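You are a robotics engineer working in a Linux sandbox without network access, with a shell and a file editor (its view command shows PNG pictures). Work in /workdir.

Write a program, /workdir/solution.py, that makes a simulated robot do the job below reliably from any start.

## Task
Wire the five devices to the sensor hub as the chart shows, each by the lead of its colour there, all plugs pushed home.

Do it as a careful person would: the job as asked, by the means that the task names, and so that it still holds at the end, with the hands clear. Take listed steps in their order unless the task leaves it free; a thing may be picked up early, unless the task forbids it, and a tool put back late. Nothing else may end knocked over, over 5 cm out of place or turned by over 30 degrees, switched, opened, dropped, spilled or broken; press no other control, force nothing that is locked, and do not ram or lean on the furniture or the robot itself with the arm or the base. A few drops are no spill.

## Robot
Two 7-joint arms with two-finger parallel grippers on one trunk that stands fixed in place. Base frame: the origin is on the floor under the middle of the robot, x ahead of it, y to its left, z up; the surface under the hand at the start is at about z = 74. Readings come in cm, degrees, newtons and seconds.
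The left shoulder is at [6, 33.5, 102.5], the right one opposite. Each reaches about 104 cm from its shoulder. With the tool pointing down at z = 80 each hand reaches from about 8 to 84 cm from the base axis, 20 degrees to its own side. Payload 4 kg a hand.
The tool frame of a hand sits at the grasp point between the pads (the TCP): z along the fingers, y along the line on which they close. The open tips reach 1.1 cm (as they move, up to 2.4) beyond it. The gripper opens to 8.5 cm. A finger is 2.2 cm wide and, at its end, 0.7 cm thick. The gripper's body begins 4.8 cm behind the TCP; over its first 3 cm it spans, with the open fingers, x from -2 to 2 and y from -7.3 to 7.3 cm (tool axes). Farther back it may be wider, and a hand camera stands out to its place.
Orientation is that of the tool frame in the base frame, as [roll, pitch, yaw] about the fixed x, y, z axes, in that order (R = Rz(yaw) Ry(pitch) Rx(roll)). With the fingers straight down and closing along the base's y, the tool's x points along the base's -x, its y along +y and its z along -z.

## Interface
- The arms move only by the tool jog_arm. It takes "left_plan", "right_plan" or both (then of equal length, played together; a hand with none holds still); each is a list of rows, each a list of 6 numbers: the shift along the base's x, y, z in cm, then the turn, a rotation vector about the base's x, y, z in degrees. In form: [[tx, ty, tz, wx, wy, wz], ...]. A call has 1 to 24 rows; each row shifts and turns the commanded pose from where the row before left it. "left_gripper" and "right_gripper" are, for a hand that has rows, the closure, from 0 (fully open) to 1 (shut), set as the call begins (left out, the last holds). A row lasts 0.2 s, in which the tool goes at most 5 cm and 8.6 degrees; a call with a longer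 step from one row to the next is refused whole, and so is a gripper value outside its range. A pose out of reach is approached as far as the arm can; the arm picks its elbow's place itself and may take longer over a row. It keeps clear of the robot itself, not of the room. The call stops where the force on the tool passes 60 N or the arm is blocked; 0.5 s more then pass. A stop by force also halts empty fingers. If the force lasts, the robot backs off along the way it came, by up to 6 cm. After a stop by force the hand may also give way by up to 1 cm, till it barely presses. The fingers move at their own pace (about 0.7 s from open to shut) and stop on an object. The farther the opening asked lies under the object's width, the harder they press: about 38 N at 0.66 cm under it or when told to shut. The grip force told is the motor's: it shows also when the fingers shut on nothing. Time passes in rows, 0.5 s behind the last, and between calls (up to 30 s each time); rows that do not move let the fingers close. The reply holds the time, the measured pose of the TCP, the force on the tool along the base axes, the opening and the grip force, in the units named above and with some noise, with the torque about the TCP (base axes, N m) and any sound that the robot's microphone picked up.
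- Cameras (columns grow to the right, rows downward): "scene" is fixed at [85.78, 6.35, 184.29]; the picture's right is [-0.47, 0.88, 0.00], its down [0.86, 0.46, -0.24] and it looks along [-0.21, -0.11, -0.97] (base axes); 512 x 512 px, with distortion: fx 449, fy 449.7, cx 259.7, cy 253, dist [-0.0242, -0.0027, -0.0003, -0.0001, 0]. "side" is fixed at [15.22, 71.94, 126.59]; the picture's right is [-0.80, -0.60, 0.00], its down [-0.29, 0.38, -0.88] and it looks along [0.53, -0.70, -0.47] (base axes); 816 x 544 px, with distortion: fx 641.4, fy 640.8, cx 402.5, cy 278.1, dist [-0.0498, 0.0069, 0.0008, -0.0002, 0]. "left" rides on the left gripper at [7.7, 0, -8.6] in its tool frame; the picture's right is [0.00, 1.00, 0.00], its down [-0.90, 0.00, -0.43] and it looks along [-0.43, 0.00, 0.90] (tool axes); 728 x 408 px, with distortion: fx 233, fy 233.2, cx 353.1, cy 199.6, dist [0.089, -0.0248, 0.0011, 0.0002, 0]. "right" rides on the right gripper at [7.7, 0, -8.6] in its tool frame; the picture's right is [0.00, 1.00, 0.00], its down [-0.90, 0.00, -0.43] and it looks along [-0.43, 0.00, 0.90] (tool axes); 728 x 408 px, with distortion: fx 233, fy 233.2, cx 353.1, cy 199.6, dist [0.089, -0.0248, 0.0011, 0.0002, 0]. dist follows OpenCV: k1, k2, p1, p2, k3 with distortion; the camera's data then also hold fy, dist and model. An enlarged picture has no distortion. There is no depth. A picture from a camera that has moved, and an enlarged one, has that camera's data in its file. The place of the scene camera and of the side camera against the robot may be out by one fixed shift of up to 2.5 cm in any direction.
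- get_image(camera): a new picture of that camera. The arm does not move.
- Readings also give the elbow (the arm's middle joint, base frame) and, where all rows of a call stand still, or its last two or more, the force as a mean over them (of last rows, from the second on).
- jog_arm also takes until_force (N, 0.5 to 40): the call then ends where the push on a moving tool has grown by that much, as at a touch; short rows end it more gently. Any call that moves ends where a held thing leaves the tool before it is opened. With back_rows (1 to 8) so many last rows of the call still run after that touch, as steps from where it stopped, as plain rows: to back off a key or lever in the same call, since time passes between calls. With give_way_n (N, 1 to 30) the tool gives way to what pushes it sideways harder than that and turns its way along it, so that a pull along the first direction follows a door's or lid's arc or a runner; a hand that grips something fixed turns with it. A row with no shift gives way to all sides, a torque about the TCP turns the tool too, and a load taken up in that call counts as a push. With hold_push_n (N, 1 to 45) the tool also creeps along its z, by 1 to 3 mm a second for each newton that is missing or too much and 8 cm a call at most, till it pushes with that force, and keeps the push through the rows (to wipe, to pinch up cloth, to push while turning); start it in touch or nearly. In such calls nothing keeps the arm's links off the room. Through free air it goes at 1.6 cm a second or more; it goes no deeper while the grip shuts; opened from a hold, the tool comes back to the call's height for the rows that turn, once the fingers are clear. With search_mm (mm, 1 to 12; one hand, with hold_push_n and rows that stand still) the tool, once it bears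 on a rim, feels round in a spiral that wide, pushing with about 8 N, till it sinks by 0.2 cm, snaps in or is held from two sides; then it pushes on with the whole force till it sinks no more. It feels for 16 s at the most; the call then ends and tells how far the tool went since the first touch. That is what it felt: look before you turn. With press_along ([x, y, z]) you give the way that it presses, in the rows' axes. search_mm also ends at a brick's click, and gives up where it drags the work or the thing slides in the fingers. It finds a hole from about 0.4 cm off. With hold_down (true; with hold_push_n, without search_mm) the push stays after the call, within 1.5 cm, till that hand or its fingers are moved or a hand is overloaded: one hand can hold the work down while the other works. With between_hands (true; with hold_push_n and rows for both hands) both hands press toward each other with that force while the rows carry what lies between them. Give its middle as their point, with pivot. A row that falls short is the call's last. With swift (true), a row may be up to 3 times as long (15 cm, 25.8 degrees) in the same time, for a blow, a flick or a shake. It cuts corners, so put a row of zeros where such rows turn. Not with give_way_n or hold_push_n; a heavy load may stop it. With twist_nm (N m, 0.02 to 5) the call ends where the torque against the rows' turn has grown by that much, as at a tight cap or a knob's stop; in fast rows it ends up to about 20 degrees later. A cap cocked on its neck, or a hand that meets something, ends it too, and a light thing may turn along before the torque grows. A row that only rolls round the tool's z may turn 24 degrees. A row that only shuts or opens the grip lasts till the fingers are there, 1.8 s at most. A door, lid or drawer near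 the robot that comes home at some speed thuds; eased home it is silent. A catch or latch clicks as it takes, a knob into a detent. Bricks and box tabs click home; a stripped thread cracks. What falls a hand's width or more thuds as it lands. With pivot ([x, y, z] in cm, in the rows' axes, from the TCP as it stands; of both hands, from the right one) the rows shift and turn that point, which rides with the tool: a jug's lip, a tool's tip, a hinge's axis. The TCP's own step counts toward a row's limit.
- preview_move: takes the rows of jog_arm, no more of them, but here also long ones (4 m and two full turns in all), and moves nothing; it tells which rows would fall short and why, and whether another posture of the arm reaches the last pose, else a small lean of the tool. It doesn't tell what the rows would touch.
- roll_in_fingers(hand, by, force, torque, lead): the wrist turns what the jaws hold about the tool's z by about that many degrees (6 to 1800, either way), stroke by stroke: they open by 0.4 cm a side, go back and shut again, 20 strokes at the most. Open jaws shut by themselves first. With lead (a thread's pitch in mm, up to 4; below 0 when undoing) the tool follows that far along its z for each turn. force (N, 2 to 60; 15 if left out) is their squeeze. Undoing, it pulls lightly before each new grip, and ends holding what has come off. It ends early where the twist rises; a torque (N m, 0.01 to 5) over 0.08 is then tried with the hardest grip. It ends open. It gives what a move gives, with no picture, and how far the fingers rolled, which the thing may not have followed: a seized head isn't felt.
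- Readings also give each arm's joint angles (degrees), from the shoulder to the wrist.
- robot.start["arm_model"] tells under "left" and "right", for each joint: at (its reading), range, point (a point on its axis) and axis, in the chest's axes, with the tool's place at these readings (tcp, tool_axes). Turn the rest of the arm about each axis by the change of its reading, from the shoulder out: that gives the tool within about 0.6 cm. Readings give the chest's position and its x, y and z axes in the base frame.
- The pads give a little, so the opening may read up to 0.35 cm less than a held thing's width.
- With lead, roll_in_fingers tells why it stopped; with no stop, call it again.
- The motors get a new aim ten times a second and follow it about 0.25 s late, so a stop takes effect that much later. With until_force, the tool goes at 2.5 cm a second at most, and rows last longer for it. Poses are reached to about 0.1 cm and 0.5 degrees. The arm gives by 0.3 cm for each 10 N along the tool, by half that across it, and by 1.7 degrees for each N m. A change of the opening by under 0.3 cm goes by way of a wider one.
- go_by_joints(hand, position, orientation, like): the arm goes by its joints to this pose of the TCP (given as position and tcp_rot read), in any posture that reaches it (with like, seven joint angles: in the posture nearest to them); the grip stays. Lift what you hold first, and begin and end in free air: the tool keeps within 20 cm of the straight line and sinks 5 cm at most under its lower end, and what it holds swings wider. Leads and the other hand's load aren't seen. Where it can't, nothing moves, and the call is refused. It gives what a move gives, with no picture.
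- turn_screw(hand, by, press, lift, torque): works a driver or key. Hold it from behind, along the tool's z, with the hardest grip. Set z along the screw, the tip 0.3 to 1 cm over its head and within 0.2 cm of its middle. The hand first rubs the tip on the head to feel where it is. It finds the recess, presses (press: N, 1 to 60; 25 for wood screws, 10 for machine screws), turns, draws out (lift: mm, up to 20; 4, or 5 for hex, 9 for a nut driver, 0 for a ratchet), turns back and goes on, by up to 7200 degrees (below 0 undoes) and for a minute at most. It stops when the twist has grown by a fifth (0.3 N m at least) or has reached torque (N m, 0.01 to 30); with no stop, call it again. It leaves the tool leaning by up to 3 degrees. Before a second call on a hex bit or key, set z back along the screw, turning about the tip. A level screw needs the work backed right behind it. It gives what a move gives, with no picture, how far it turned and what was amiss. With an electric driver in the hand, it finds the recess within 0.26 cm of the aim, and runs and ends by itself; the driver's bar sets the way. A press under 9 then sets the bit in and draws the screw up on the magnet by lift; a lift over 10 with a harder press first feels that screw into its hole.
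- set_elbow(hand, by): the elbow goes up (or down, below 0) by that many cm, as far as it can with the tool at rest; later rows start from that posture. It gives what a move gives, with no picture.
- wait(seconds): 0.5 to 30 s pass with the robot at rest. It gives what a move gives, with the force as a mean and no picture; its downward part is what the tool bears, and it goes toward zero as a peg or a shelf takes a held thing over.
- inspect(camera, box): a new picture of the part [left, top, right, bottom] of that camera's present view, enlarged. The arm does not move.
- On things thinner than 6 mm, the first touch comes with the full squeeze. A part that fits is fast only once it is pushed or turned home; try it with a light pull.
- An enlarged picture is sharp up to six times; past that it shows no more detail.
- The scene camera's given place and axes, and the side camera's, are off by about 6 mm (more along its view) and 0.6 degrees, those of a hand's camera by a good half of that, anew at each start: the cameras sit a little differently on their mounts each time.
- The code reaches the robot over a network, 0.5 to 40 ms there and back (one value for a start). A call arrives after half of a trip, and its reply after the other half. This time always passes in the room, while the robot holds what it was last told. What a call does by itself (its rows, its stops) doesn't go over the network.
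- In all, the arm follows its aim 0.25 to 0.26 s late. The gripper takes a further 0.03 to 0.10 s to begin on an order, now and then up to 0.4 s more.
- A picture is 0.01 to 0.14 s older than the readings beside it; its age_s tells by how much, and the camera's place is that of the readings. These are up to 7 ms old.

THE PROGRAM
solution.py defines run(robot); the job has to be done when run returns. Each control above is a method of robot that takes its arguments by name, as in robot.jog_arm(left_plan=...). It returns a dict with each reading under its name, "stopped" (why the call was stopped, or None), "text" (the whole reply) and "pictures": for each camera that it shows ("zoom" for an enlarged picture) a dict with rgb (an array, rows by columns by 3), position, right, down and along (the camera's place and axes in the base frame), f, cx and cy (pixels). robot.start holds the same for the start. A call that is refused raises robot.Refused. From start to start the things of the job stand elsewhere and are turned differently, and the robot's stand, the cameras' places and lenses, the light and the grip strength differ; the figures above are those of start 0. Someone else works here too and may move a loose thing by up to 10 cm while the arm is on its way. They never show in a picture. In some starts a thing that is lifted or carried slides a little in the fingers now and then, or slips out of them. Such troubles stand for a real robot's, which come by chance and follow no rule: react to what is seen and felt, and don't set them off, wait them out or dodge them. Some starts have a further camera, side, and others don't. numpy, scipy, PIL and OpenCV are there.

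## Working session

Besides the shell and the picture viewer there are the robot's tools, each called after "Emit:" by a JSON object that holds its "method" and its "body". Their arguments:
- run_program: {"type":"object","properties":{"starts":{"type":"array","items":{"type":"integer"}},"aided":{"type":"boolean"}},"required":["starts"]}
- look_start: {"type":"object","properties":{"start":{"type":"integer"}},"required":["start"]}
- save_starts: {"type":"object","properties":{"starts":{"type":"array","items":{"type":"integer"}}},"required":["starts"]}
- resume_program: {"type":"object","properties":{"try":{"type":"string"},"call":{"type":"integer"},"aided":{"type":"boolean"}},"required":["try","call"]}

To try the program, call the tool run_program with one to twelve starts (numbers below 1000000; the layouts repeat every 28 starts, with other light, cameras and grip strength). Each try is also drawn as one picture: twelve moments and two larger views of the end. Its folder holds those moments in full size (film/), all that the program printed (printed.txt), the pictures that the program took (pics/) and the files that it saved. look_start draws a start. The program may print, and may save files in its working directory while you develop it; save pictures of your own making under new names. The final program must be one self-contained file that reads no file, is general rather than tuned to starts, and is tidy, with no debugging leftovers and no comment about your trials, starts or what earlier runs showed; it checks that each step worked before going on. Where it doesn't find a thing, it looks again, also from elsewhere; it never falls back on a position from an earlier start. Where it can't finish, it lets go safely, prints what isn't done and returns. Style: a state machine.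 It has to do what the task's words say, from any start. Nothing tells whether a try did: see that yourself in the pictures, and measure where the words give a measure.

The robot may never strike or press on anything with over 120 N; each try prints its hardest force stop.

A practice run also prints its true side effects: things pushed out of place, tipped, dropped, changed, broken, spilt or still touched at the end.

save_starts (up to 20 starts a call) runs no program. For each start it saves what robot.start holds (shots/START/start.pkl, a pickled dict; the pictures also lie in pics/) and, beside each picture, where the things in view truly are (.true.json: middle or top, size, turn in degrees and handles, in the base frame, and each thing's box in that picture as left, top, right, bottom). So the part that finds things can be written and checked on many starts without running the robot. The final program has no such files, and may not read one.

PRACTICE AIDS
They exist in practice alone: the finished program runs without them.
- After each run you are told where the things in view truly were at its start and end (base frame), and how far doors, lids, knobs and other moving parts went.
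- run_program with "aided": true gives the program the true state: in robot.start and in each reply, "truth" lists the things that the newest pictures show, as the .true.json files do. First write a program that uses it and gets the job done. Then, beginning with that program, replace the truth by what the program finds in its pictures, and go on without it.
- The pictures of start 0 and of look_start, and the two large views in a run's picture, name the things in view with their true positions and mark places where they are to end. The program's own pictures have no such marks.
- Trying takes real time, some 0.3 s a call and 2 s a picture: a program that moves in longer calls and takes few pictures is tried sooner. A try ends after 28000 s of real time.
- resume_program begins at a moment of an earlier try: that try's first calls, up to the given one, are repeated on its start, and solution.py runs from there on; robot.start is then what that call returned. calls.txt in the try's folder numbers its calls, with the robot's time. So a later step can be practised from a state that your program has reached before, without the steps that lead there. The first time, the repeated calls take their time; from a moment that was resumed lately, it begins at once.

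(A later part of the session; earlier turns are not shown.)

View /workdir/v/a.png

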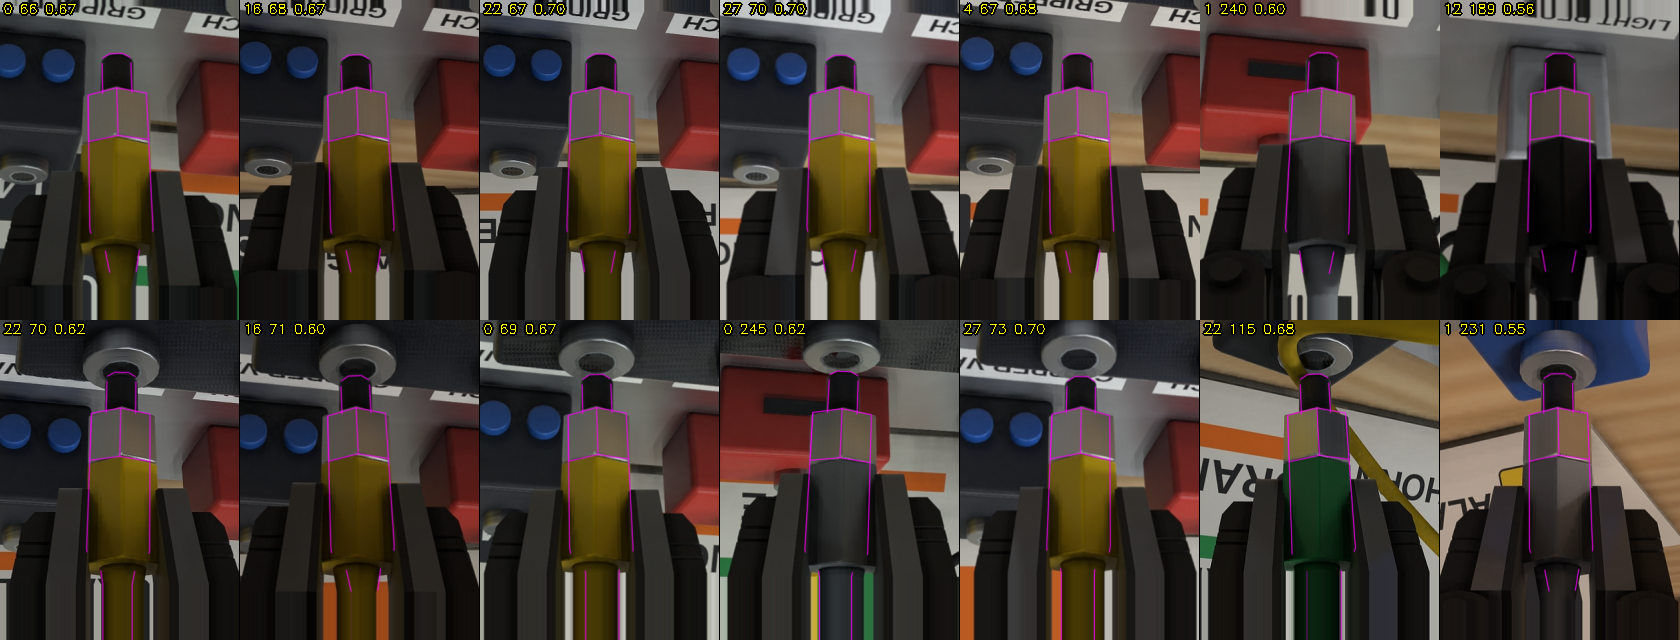

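```bash
cd /workdir && ls && wc -l src/*.py exp3.py && cat src/a_head.py src/b_arm.py
```

```text
all.py
ba0.npy
ba0.py
ba1.npy
ba1.py
base.py
cal012.pkl
col012.pkl
data.py
dev.py
exp1.py
exp2.py
exp3.py
exp4.py
hubs.npy
kin.py
m1.txt
m2.txt
mkset.py
mock.py
montage.py
pics
runs
samples.pkl
shots
solution.py
src
srs.py
start0
t.py
t_cal.py
t_chart.py
t_dim.py
t_hub.py
t_null.py
t_plug.py
t_station.py
v
   80 src/a_head.py
  212 src/b_arm.py
  101 src/c_view.py
   81 src/d_board.py
   81 src/e_chart.py
  119 src/f_plug.py
  131 exp3.py
  805 total
"""Wire five devices to a sensor hub as a wiring chart shows.

Both hand cameras are calibrated on the board's sockets and the chart is read. Each lead is then
picked up by one plug, passed to the other hand, caught by its hanging plug, and pushed home at the
device and at the hub. Lengths are in cm, angles in degrees, places in the robot's base frame.
"""
import cv2
import numpy as np
from scipy.optimize import least_squares, linear_sum_assignment
from scipy.spatial.transform import Rotation

UP = np.array([0.0, 0.0, 1.0])
SIDE = {"left": 1, "right": -1}
OTHER = {"left": "right", "right": "left"}
TABLE_Z = 74.0

# The board: rings of the hub's ports and of the devices, from the top of the middle port's ring.
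HUB_HEIGHT = 4.3
PORT_PITCH = 4.2
HOLE_RADIUS, RING_RADIUS = 0.45, 0.95
RINGS = np.array([[0, PORT_PITCH * (2 - k), 0] for k in range(5)]
                 + [[10, 20 - 10 * k, z] for k, z in enumerate((2.2, 2.2, 0.8, 1.4, 1.2))])
WALL_Y = -61.5

# A plug, measured back from the tip of its pin.
PIN_END, COLLAR_END, BODY_END, PLUG_END = 1.2, 2.4, 4.5, 5.6
PIN_RADIUS, CORNER_RADIUS, CABLE_RADIUS = 0.39, 0.866, 0.21
HOME_DEPTH = 1.25

# The grip for plugging in: the plug leans from the fingers towards the hand's camera.
LEAN = 35.0
NOSE = np.array([np.sin(np.radians(LEAN)), 0.0, np.cos(np.radians(LEAN))])
ACROSS = np.array([NOSE[2], 0.0, -NOSE[0]])
TIP_CAUGHT = 4.9 * NOSE - 0.75 * ACROSS
TIP_PASSED = 5.3 * NOSE - 0.75 * ACROSS


class Setback(Exception):
    """A step did not work out as planned."""


# ---------------------------------------------------------------- geometry

def unit(v):
    v = np.asarray(v, float)
    return v / np.linalg.norm(v, axis=-1, keepdims=True)


def turn(rotvec):
    return Rotation.from_rotvec(rotvec, degrees=True).as_matrix()


def rotvec(matrix):
    return Rotation.from_matrix(matrix).as_rotvec(degrees=True)


def heading(azimuth):
    return np.array([np.cos(np.radians(azimuth)), np.sin(np.radians(azimuth)), 0.0])


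def square_to(v, axis):
    """The direction of the part of v that is square to the axis."""
    return unit(v - axis * np.sum(v * axis, axis=-1, keepdims=True))


def tool_axes(z, x):
    x = square_to(x, z)
    return np.column_stack([x, np.cross(z, x), z])


def aim(azimuth, tilt):
    """Fingers tilted from straight down towards the azimuth, with the camera behind them."""
    return turn(azimuth * UP) @ turn([0, -tilt, 0]) @ np.diag([-1.0, 1.0, -1.0])


def leaning_grip(nose, forward):
    """The tool's axes for a plug that points along nose, with the fingers leaning forward of it."""
    return tool_axes(NOSE[2] * nose + NOSE[0] * square_to(forward, nose), nose)


# ---------------------------------------------------------------- arms

class Arm:
    """The kinematics of one arm, to foresee the postures that a move leads to."""

    def __init__(self, start, hand):
        model, chest = start["arm_model"][hand], np.array(start["chest position"])
        self.side = SIDE[hand]
        self.zero, self.range = np.array(model["at"]), np.array(model["range"])
        self.points, self.axes = np.array(model["point"]) + chest, unit(model["axis"])
        self.tcp, self.tool = np.array(model["tcp"]) + chest, np.array(model["tool_axes"]).T

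    def forward(self, joints):
        """The tool's place and axes, and each joint's point and axis."""
        rotation, shift, points, axes = np.eye(3), np.zeros(3), [], []
        for point, own in zip(self.points, turn(self.axes * (joints - self.zero)[:, None])):
            points.append(rotation @ point + shift)
            rotation = rotation @ own
            shift = points[-1] - rotation @ point
            axes.append(rotation @ self.axes[len(axes)])
        return rotation @ self.tcp + shift, rotation @ self.tool, np.array(points), np.array(axes)

    def jacobian(self, joints):
        tcp, tool, points, axes = self.forward(joints)
        return tcp, tool, np.vstack([np.cross(axes, tcp - points).T, 20 * axes.T])

    def follow(self, joints, poses):
        """The joint angles along a path of the tool, each step taken with the least joint motion."""
        trace = []
        for position, axes in poses:
            for _ in range(2):
                tcp, tool, jacobian = self.jacobian(joints)
                error = np.r_[position - tcp, 20 * np.radians(rotvec(axes @ tool.T))]
                step = jacobian.T @ np.linalg.solve(jacobian @ jacobian.T + 0.5 * np.eye(6), error)
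                joints = joints + np.degrees(step)
            trace.append(joints)
        return np.array(trace)

    def elbow(self, joints):
        return self.forward(joints)[2][3]

    def swivel(self, joints):
        """How far the elbow is swung outwards from its highest place, about the line to the wrist."""
        shoulder, elbow, wrist = self.forward(joints)[2][[1, 3, 5]]
        up = square_to(UP, unit(wrist - shoulder))
        out = self.side * np.cross(up, unit(wrist - shoulder))
        return np.degrees(np.arctan2((elbow - shoulder) @ out, (elbow - shoulder) @ up))

    def swung(self, joints):
        """Postures with the tool at rest and the elbow higher or lower on its side, the nearest first."""
        tcp, tool, jacobian = self.jacobian(joints)
        side, found = np.sign(self.swivel(joints)), []
        for sign in (1, -1):
            posture, way = joints, sign * np.linalg.svd(jacobian)[2][-1]
            for steps in range(1, 16):
                free = np.linalg.svd(self.jacobian(posture)[2])[2][-1]
                way = free * np.sign(free @ way)
                posture = self.follow(posture + 10 * way, [(tcp, tool)])[-1]
                if not 4 < side * self.swivel(posture) < 70 or self.margin(posture) < 2:
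                    break
                found.append((steps, posture))
        return [posture for _, posture in sorted(found, key=lambda entry: entry[0])]

    def margin(self, joints):
        return min((joints - self.range[:, 0]).min(), (self.range[:, 1] - joints).min())

    def strain(self, trace, wall):
        """How far postures come too near a joint's stop, a straight shoulder or wrist, or the wall."""
        nearest = min(self.elbow(joints)[1] for joints in trace[::2]) if self.side < 0 else np.inf
        lacks = [8 - self.margin(trace), 12 - trace[:, 1].min(), 14 - trace[:, 5].min(), 6 * (wall + 8 - nearest)]
        return np.maximum(lacks, 0).sum()

    def posture(self, position, axes, elbow_y):
        """Joint angles for a pose of the tool with the elbow high, about as far out as elbow_y."""
        def misfit(joints):
            tcp, tool, points, _ = self.forward(joints)
            return np.r_[position - tcp, 0.3 * rotvec(axes @ tool.T), 0.1 * (points[3, 1] - elbow_y)]

        low, high = [-100, 12, -150, 5, -170, -115, -400], [100, 90, 60, 143, 170, 115, 400]
        fits = [least_squares(misfit, [-20, 30, -50, 90, 20, 60, roll], bounds=(low, high), max_nfev=25)
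                for roll in (120, -40)]
        joints = min(fits, key=lambda fit: fit.cost).x
        joints[6] = (joints[6] + 180) % 360 - 180
        return joints


def path(start, goal, extra_roll, shares):
    """Poses between two poses: the fingers swing the short way while the tool rolls evenly."""
    (p0, r0), (p1, r1) = start, goal
    normal = np.cross(r0[:, 2], r1[:, 2])
    sine = np.linalg.norm(normal)
    swing = normal / max(sine, 1e-9) * np.degrees(np.arctan2(sine, r0[:, 2] @ r1[:, 2]))
    roll = rotvec((turn(swing) @ r0).T @ r1)[2]
    roll -= extra_roll * np.sign(roll)
    poses = [(p0 + t * (p1 - p0), turn(t * swing) @ r0 @ turn(t * roll * UP)) for t in shares]
    return poses, np.hypot(np.linalg.norm(swing), roll)


class Rig:
    """The robot's hands and their cameras."""

    def __init__(self, robot):
        self.robot, self.state = robot, robot.start
        self.arm = {hand: Arm(robot.start, hand) for hand in SIDE}
        self.lens = {hand: View(robot.start["pictures"][hand]) for hand in SIDE}
        self.mount = {}
        for hand, view in self.lens.items():
            position, axes = self.pose(hand)
            self.mount[hand] = axes.T @ (view.position - position), axes.T @ view.axes
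        self.correction = {hand: np.zeros(6) for hand in SIDE}
        self.wall = -np.inf

    def pose(self, hand):
        return (np.array(self.state[hand + "_position"], float),
                Rotation.from_euler("xyz", self.state[hand + "_tcp_rot"], degrees=True).as_matrix())

    def joints(self, hand):
        return np.array(self.state[hand + "_joint angles"], float)

    def opening(self, hand):
        return self.state[hand + "_opening"]

    def call(self, control, **arguments):
        try:
            self.state = getattr(self.robot, control)(**arguments)
        except self.robot.Refused as refusal:
            raise Setback(f"{control} was refused: {refusal}") from None
        return self.state

    def prepare(self, hand, goal):
        """Set the elbow so that the arm can follow a move; gives the extra roll that the move needs."""
        arm, start, joints = self.arm[hand], self.pose(hand), self.joints(hand)
        angle, length = path(start, goal, 0, [])[1], np.linalg.norm(goal[0] - start[0])
        if angle < 10 and length < 4:
            return 0

        def strain(posture, extra):
            steps = 3 + int((angle + extra) / 8 + length / 4)
            poses = path(start, goal, extra, np.linspace(0, 1, steps))[0]
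            return arm.strain(arm.follow(posture, poses), self.wall) + extra / 36

        least, extra = min((strain(joints, extra), extra) for extra in ((0, 360) if angle > 60 else (0,)))
        best = joints
        for posture in arm.swung(joints) if least > extra / 36 else ():
            cost = strain(posture, extra)
            if cost < least - 0.5:
                least, best = cost, posture
            if least <= extra / 36:
                break
        rise = arm.elbow(best)[2] - arm.elbow(joints)[2]
        if abs(rise) > 0.2:
            self.call("set_elbow", hand=hand, by=float(rise))
        return extra

    def move(self, goals, speed=4.5, gaps=None, ease=0, slack=1.2, **options):
        """Move hands in straight lines to their (position, axes); ease spreads start and stop over rows."""
        extra, count = {}, 1
        for hand, goal in goals.items():
            extra[hand] = self.prepare(hand, goal)
            angle = path(self.pose(hand), goal, extra[hand], [])[1]
            length = np.linalg.norm(goal[0] - self.pose(hand)[0])
            count = max(count, int(np.ceil(max(length / speed, angle / 8.4))))
        weights = np.convolve(np.ones(count), np.ones(ease + 1))
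        shares = np.r_[0, np.cumsum(weights) / weights.sum()]
        rows = {}
        for hand, goal in goals.items():
            poses = path(self.pose(hand), goal, extra[hand], shares)[0]
            rows[hand] = [[*(b[0] - a[0]), *rotvec(b[1] @ a[1].T)] for a, b in zip(poses, poses[1:])]
        grips = {hand + "_gripper": 1 - gap / 8.5 for hand, gap in (gaps or {}).items()}
        for first in range(0, len(weights), 24):
            plans = {hand + "_plan": np.array(plan[first:first + 24]).tolist() for hand, plan in rows.items()}
            if self.call("jog_arm", **plans, **grips, **options)["stopped"]:
                raise Setback("a move was stopped: " + self.state["stopped"])
        for hand, (position, axes) in goals.items():
            reached, reached_axes = self.pose(hand)
            if np.linalg.norm(reached - position) > slack or np.linalg.norm(rotvec(axes @ reached_axes.T)) > 5 * slack:
                raise Setback(f"the {hand} hand fell short of its goal")

    def travel(self, hand, position, axes, elbow_y):
        """Take an empty hand through free air to a pose, in a fresh posture."""
        self.call("go_by_joints", hand=hand, position=position.tolist(),
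                  orientation=Rotation.from_matrix(axes).as_euler("xyz", degrees=True).tolist(),
                  like=self.arm[hand].posture(position, axes, elbow_y).tolist())
        if self.state["stopped"]:
            raise Setback("a move was stopped: " + self.state["stopped"])

    def grip(self, hand, gap):
        self.call("jog_arm", **{hand + "_plan": [[0] * 6], hand + "_gripper": 1 - gap / 8.5})

    def camera(self, hand):
        """The hand's camera where it stands now, without a picture."""
        (position, axes), (offset, facing) = self.pose(hand), self.mount[hand]
        return self.lens[hand].placed(position + axes @ offset, axes @ facing).corrected(self.correction[hand])

    def look(self, hand):
        return View(self.robot.get_image(camera=hand)["pictures"][hand]).corrected(self.correction[hand])

    def zoom(self, hand, points, margin):
        """An enlarged picture that holds the points with a margin in cm; None if they are out of view."""
        camera, points = self.camera(hand), np.atleast_2d(points)
        depth = camera.depth(points).min()
        if depth < 3:
            return None
        pixels, pad = camera.project(points), margin * camera.fx / depth
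        size = np.array(camera.rgb.shape[1::-1])
        low, high = np.clip(pixels.min(0) - pad, 0, size), np.clip(pixels.max(0) + pad, 0, size)
        if (high - low).min() < 16:
            return None
        reply = self.robot.inspect(camera=hand, box=[int(v) for v in (*low, *high)])
        return View(reply["pictures"]["zoom"]).corrected(self.correction[hand])
```

```bash
cd /workdir && cat src/c_view.py src/d_board.py src/e_chart.py
```

```text
# ---------------------------------------------------------------- pictures

class View:
    """A picture together with its camera."""

    def __init__(self, picture):
        self.rgb = picture["rgb"]
        self.position = np.array(picture["position"], float)
        self.axes = Rotation.from_matrix(np.column_stack([picture[k] for k in ("right", "down", "along")])).as_matrix()
        self.fx, self.fy = picture["f"], picture.get("fy", picture["f"])
        self.centre = np.array([picture["cx"], picture["cy"]]) - 0.5
        self.distortion = picture.get("dist")
        self.told = self.position, self.axes

    def placed(self, position, axes):
        other = View.__new__(View)
        other.__dict__.update(self.__dict__, position=position, axes=axes, told=(position, axes))
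        return other

    def corrected(self, correction):
        """This view with its told place put right by a shift and a turn in the camera's own axes."""
        position, axes = self.told
        other = self.placed(position + axes @ correction[:3], axes @ turn(correction[3:]))
        other.told = self.told
        return other

    def depth(self, points):
        return (points - self.position) @ self.axes[:, 2]

    def project(self, points):
        local = (points - self.position) @ self.axes
        depth = np.maximum(local[..., 2], 0.1)
        x, y = local[..., 0] / depth, local[..., 1] / depth
        if self.distortion is not None:
            k1, k2, p1, p2, k3 = self.distortion
            r2 = np.minimum(x * x + y * y, 3.5)
            radial = 1 + r2 * (k1 + r2 * (k2 + r2 * k3))
            x, y = (x * radial + 2 * p1 * x * y + p2 * (r2 + 2 * x * x),
                    y * radial + p1 * (r2 + 2 * y * y) + 2 * p2 * x * y)
        return np.stack([self.fx * x, self.fy * y], -1) + self.centre

    def shows(self, points, border=2):
        pixels = self.project(points)
        return np.all((pixels >= border) & (pixels <= np.array(self.rgb.shape[1::-1]) - 1 - border), -1)

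    def sample(self, points, image=None):
        """The picture's values where a two-dimensional array of points shows."""
        return pick(self.rgb if image is None else image, self.project(points))


def grid(centre, right, down, width, height, step):
    """Points of a flat patch, as rows by columns."""
    across, along = (np.arange(-n, n + 1) * step for n in (round(width / step / 2), round(height / step / 2)))
    return centre + across[None, :, None] * np.asarray(right) + along[:, None, None] * np.asarray(down)




def likeness(image, pattern, floor):
    """The correlation of a pattern with each part of an image; parts flatter than floor count less."""
    pattern, ones = pattern - pattern.mean(), np.full_like(pattern, 1 / pattern.size)
    mean, square = (cv2.matchTemplate(values, ones, cv2.TM_CCORR) for values in (image, image * image))
    spread = np.sqrt(np.maximum(square - mean * mean, 0) + floor ** 2)
    return cv2.matchTemplate(image, pattern, cv2.TM_CCORR) / (spread * pattern.std() * pattern.size)


def pick(image, pixels):
    return cv2.remap(image, np.float32(pixels), None, cv2.INTER_LINEAR)


def climb(score, seeds, spread, reach, rounds):
    """Let each seed climb to a better score within reach of zero; gives them and their scores, best first."""
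    random, reach = np.random.default_rng(0), np.asarray(reach, float)
    count, size = seeds.shape
    root = np.tile(np.diag(spread), (count, 1, 1))
    for _ in range(rounds):
        steps = random.normal(size=(count, 64, size)) @ root
        steps[:, 0] = 0
        guesses = np.clip(seeds[:, None] + steps, -reach, reach)
        scores = score(guesses.reshape(-1, size)).reshape(count, -1)
        best = np.take_along_axis(guesses, np.argsort(-scores)[:, :10, None], 1)
        best[:, 1:] -= seeds[:, None]
        spreads = best[:, 1:].transpose(0, 2, 1) @ best[:, 1:] / 9
        root = np.linalg.cholesky(0.6 * spreads + 0.4 * root.transpose(0, 2, 1) @ root + 1e-9 * np.eye(size))
        seeds, root = best[:, 0], root.transpose(0, 2, 1)
    order = np.argsort(-scores.max(1))
    return seeds[order], scores.max(1)[order]


def search(score, reach, count, seeds=12, rounds=8):
    """Scatter guesses within reach of zero and let the best few climb."""
    reach = np.asarray(reach, float)
    guesses = reach * np.random.default_rng(0).uniform(-1, 1, (count, len(reach)))
    scores = np.concatenate([score(part) for part in np.array_split(guesses, 1 + count // 1000)])
    return climb(score, guesses[np.argsort(-scores)[:seeds]], reach * count ** (-1 / len(reach)), reach, rounds)


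def tone(rgb):
    """Colour as redness, blueness and brightness, such that a change of light only shifts it."""
    red, green, blue = np.moveaxis(np.log(np.float32(rgb) + 12), -1, 0)
    return np.stack([red - green, blue - green, green], -1)


# ---------------------------------------------------------------- the board

class Board:
    """The plate with the hub and the devices; its x runs from the hub to the devices."""

    def __init__(self, origin, yaw):
        self.origin, self.yaw = np.array(origin, float), yaw
        self.axes = turn(yaw * UP)
        self.rings = self.origin + RINGS @ self.axes.T

    def at(self, x, y, z):
        return self.origin + self.axes @ [x, y, z]

    def local(self, points):
        return (points - self.origin) @ self.axes


def find_hub(view):
    """The board, roughly, from the row of five rings on the hub; None if the picture has no such row."""
    step, best, board = 0.15, 0.5, None
    along, across = np.moveaxis(grid([0, 0], [1, 0], [0, 1], 2.6, 20.6, step), -1, 0)
    radius = np.hypot(along, (across + PORT_PITCH / 2) % PORT_PITCH - PORT_PITCH / 2)
    row = cv2.GaussianBlur(np.float32((radius > HOLE_RADIUS) & (radius < RING_RADIUS)), (0, 0), 0.8)
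    for yaw in np.arange(-21, 22, 1.5):
        points = grid([52, 0, TABLE_Z + HUB_HEIGHT], heading(yaw), heading(yaw + 90), 50, 80, step)
        light = np.sqrt(view.sample(points).mean(2, dtype=np.float32))
        _, score, _, (column, line) = cv2.minMaxLoc(likeness(light, row, 0.3))
        if score > best:
            best, board = score, Board(points[line + row.shape[0] // 2, column + row.shape[1] // 2], yaw)
    return board


def spot_hole(view, centre, reach):
    """The pixel at which a socket's hole shows, within reach of centre; None if it is not clear."""
    step, rim = 0.03, HOLE_RADIUS + 0.2
    points = grid(centre, [1, 0, 0], [0, 1, 0], 2 * (reach + rim), 2 * (reach + rim), step)
    if not view.shows(grid(centre, [1, 0, 0], [0, 1, 0], 1.6, 1.6, 0.8)).all():
        return None
    light = cv2.GaussianBlur(view.sample(points, view.rgb.mean(2, dtype=np.float32)), (0, 0), 1)
    slope = np.dstack([cv2.Sobel(light, -1, 1, 0), cv2.Sobel(light, -1, 0, 1)])
    steepness = np.linalg.norm(slope, axis=2, keepdims=True)
    slope /= steepness + 0.3 * np.percentile(steepness, 95) + 1
    offsets = grid([0, 0], [1, 0], [0, 1], 2 * rim, 2 * rim, step)
    radius = np.linalg.norm(offsets, axis=2, keepdims=True) + 1e-6
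    weight = np.exp(-((radius - HOLE_RADIUS) / 0.05) ** 2)
    score = cv2.matchTemplate(slope, np.float32(offsets / radius * weight / weight.sum()), cv2.TM_CCORR)
    _, best, _, place = cv2.minMaxLoc(cv2.resize(score, None, fx=8, fy=8, interpolation=cv2.INTER_CUBIC))
    shift = ((np.array(place) + 0.5) / 8 - np.array(score.shape) / 2) * step
    return view.project(centre + [*shift, 0]) if best > 0.45 else None


def calibrate(board, views):
    """Fit the board's place and both hand cameras' corrections to the sockets seen in (hand, view) pairs."""
    def unpack(x):
        return Board(x[:3], x[3]), {"left": x[4:10], "right": x[10:]}

    def misfit(x):
        board, correction = unpack(x)
        errors = [(view.corrected(correction[hand]).project(board.rings[rings]) - pixels).ravel() / scale
                  for hand, view, rings, pixels, scale in sightings]
        return np.concatenate([*errors, x[4:] / np.tile([0.3, 0.3, 0.3, 0.4, 0.4, 0.4], 2),
                               [(x[2] - TABLE_Z - HUB_HEIGHT) / 0.3]])

    x = np.r_[board.origin, board.yaw, np.zeros(12)]
    for reach in (1.2, 0.5, 0.25):
        board, correction = unpack(x)
        sightings = []
        for hand, view in views:
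            found = {k: spot_hole(view.corrected(correction[hand]), ring, reach) for k, ring in enumerate(board.rings)}
            rings = [k for k in found if found[k] is not None]
            if rings:
                sightings.append((hand, view, rings, np.array([found[k] for k in rings]), 0.1 + view.fx / 2500))
        fit = least_squares(misfit, x, loss="cauchy", f_scale=2 + 8 * reach * (reach > 0.3))
        x = fit.x
    counts = [sum(len(rings) for seen_by, _, rings, _, _ in sightings if seen_by == hand) for hand in SIDE]
    if min(counts) < 14 or np.median(np.abs(fit.fun)) > 2:
        raise Setback("the sockets were not seen well enough")
    if DEBUG: print(counts, np.median(np.abs(fit.fun)).round(2), (np.abs(fit.fun)>4).sum(), np.sqrt(np.diag(np.linalg.inv(fit.jac.T@fit.jac))).round(2)); calibrate.s=sightings
    return unpack(x)


# ---------------------------------------------------------------- the chart

class Chart:
    """The leaning sheet: each row has a device's colour, a bar in the lead's colour and a port's number."""

    LEAN, SIZE, ROWS = 30.0, (42.0, 30.0), -8.45 + 5.05 * np.arange(5)

    def __init__(self, view):
        self.view = view
        across, down = np.moveaxis(grid([0, 1.7], [1, 0], [0, 1], 41, 25.2, 0.7), -1, 0).reshape(2, -1)
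        in_row = down - self.ROWS[np.abs(down[:, None] - self.ROWS).argmin(1)]
        box = (np.abs(across - 15.25) < 4.2) & (np.abs(in_row) < 1.8)
        bar = (np.abs(across - 4.9) < 6.1) & (np.abs(in_row - 0.75) < 0.5)
        swatch = (np.abs(across + 17.8) < 1.5) & (np.abs(in_row) < 1.65)
        words = (np.abs(in_row + 1.0 * (across > -1.5)) < 0.9) & (np.abs(across) < 18.8) & ~swatch
        ink = np.float32(box | bar | swatch)[~words] - np.mean((box | bar | swatch)[~words])
        light = cv2.GaussianBlur(view.rgb.min(2).astype(np.float32), (0, 0), view.fx / 200)

        def score(shifts):
            seen = view.sample(self.points(usual + shifts, across[~words], down[~words]), light)
            return -(seen @ ink) / ((seen.std(1) + 5) * ink.std() * ink.size)

        usual = np.array([82, 0, TABLE_Z + 13.65, 0])
        shifts, scores = search(score, [18, 24, 0.2, 24], 4000, seeds=4, rounds=10)
        if DEBUG: print('chart',usual+shifts[0],scores)
        if scores[0] < 0.6:
            raise Setback("the chart was not found")
        self.place = usual + shifts[0]

    def points(self, places, across, down):
        """Points of the sheet for each (x, y, z, yaw) of its middle."""
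        yaw, lean = np.radians(places[:, 3]), np.radians(self.LEAN)
        ahead = np.stack([np.cos(yaw), np.sin(yaw), 0 * yaw], -1)[:, None]
        return (places[:, None, :3] + across[:, None] * np.cross(ahead, UP)
                - down[:, None] * (np.sin(lean) * ahead + np.cos(lean) * UP))

    def patch(self, across, down, width, height, step=0.1):
        flat = grid([across, down], [1, 0], [0, 1], width, height, step)
        return self.view.sample(self.points(self.place[None], *flat.reshape(-1, 2).T).reshape(*flat.shape[:2], 3))

    def colours(self, across, down, width, height):
        return np.array([np.median(self.patch(across, row + down, width, height), (0, 1)) for row in self.ROWS])

    def lead_colours(self):
        """Each row's lead colour, and the colour of the paper."""
        return self.colours(4.9, 0.75, 10, 0.3), np.median(self.colours(-8, 1.8, 10, 0.6), 0)

    def mismatch(self, board, view, hub_view):
        """How badly each row fits each device, by its colour, and each port, by the shape of its number."""
        right, down = -board.axes[:, 1], -board.axes[:, 0]
        tops = [np.median(view.sample(grid(ring + 1.5 * down - 0.4 * UP, right, down, 2, 0.4, 0.1)), (0, 1))
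                for ring in board.rings[5:]]
        tops, swatches = (t - t.mean(0) for t in (tone(tops), tone(self.colours(-17.8, 0, 1.6, 1.6))))
        printed = [digit(hub_view.sample(grid(ring + 2.43 * down - 0.4 * UP, right, down, 2.6, 2.4, 0.05)))
                   for ring in board.rings[:5]]
        asked = [digit(self.patch(18.15, row, 2.2, 2.2, 0.04)) for row in self.ROWS]
        return np.array([np.linalg.norm(swatches[:, None] - tops, axis=2), 1 - np.array(asked) @ np.transpose(printed)])


def digit(rgb):
    """The shape of the light figure in the middle of a patch, as a unit vector."""
    light = rgb.mean(2).astype(np.uint8)
    mask = cv2.threshold(light, 0, 1, cv2.THRESH_BINARY + cv2.THRESH_OTSU)[1]
    _, labels, boxes, middles = cv2.connectedComponentsWithStats(cv2.morphologyEx(mask, cv2.MORPH_OPEN, np.ones((3, 3))))
    if len(boxes) < 2:
        raise Setback("a port's number was not readable")
    figure = 1 + np.argmax(boxes[1:, 4] / (5 + np.linalg.norm(middles[1:] - np.array(mask.shape[::-1]) / 2, axis=1)))
    left, top, width, height, _ = boxes[figure]
    shape = cv2.getRectSubPix(np.float32(light), (int(0.8 * height), int(height)), (left + width / 2, top + height / 2))
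    shape = cv2.resize(shape, (12, 15), interpolation=cv2.INTER_AREA).ravel()
    return unit(shape - shape.mean())


def assign(mismatch, limit):
    """The best column for each row, if that is also each row's own best and good enough."""
    rows, columns = linear_sum_assignment(mismatch)
    if (columns != mismatch.argmin(1)).any() or mismatch[rows, columns].max() > limit:
        raise Setback("the chart was not readable")
    return columns
```

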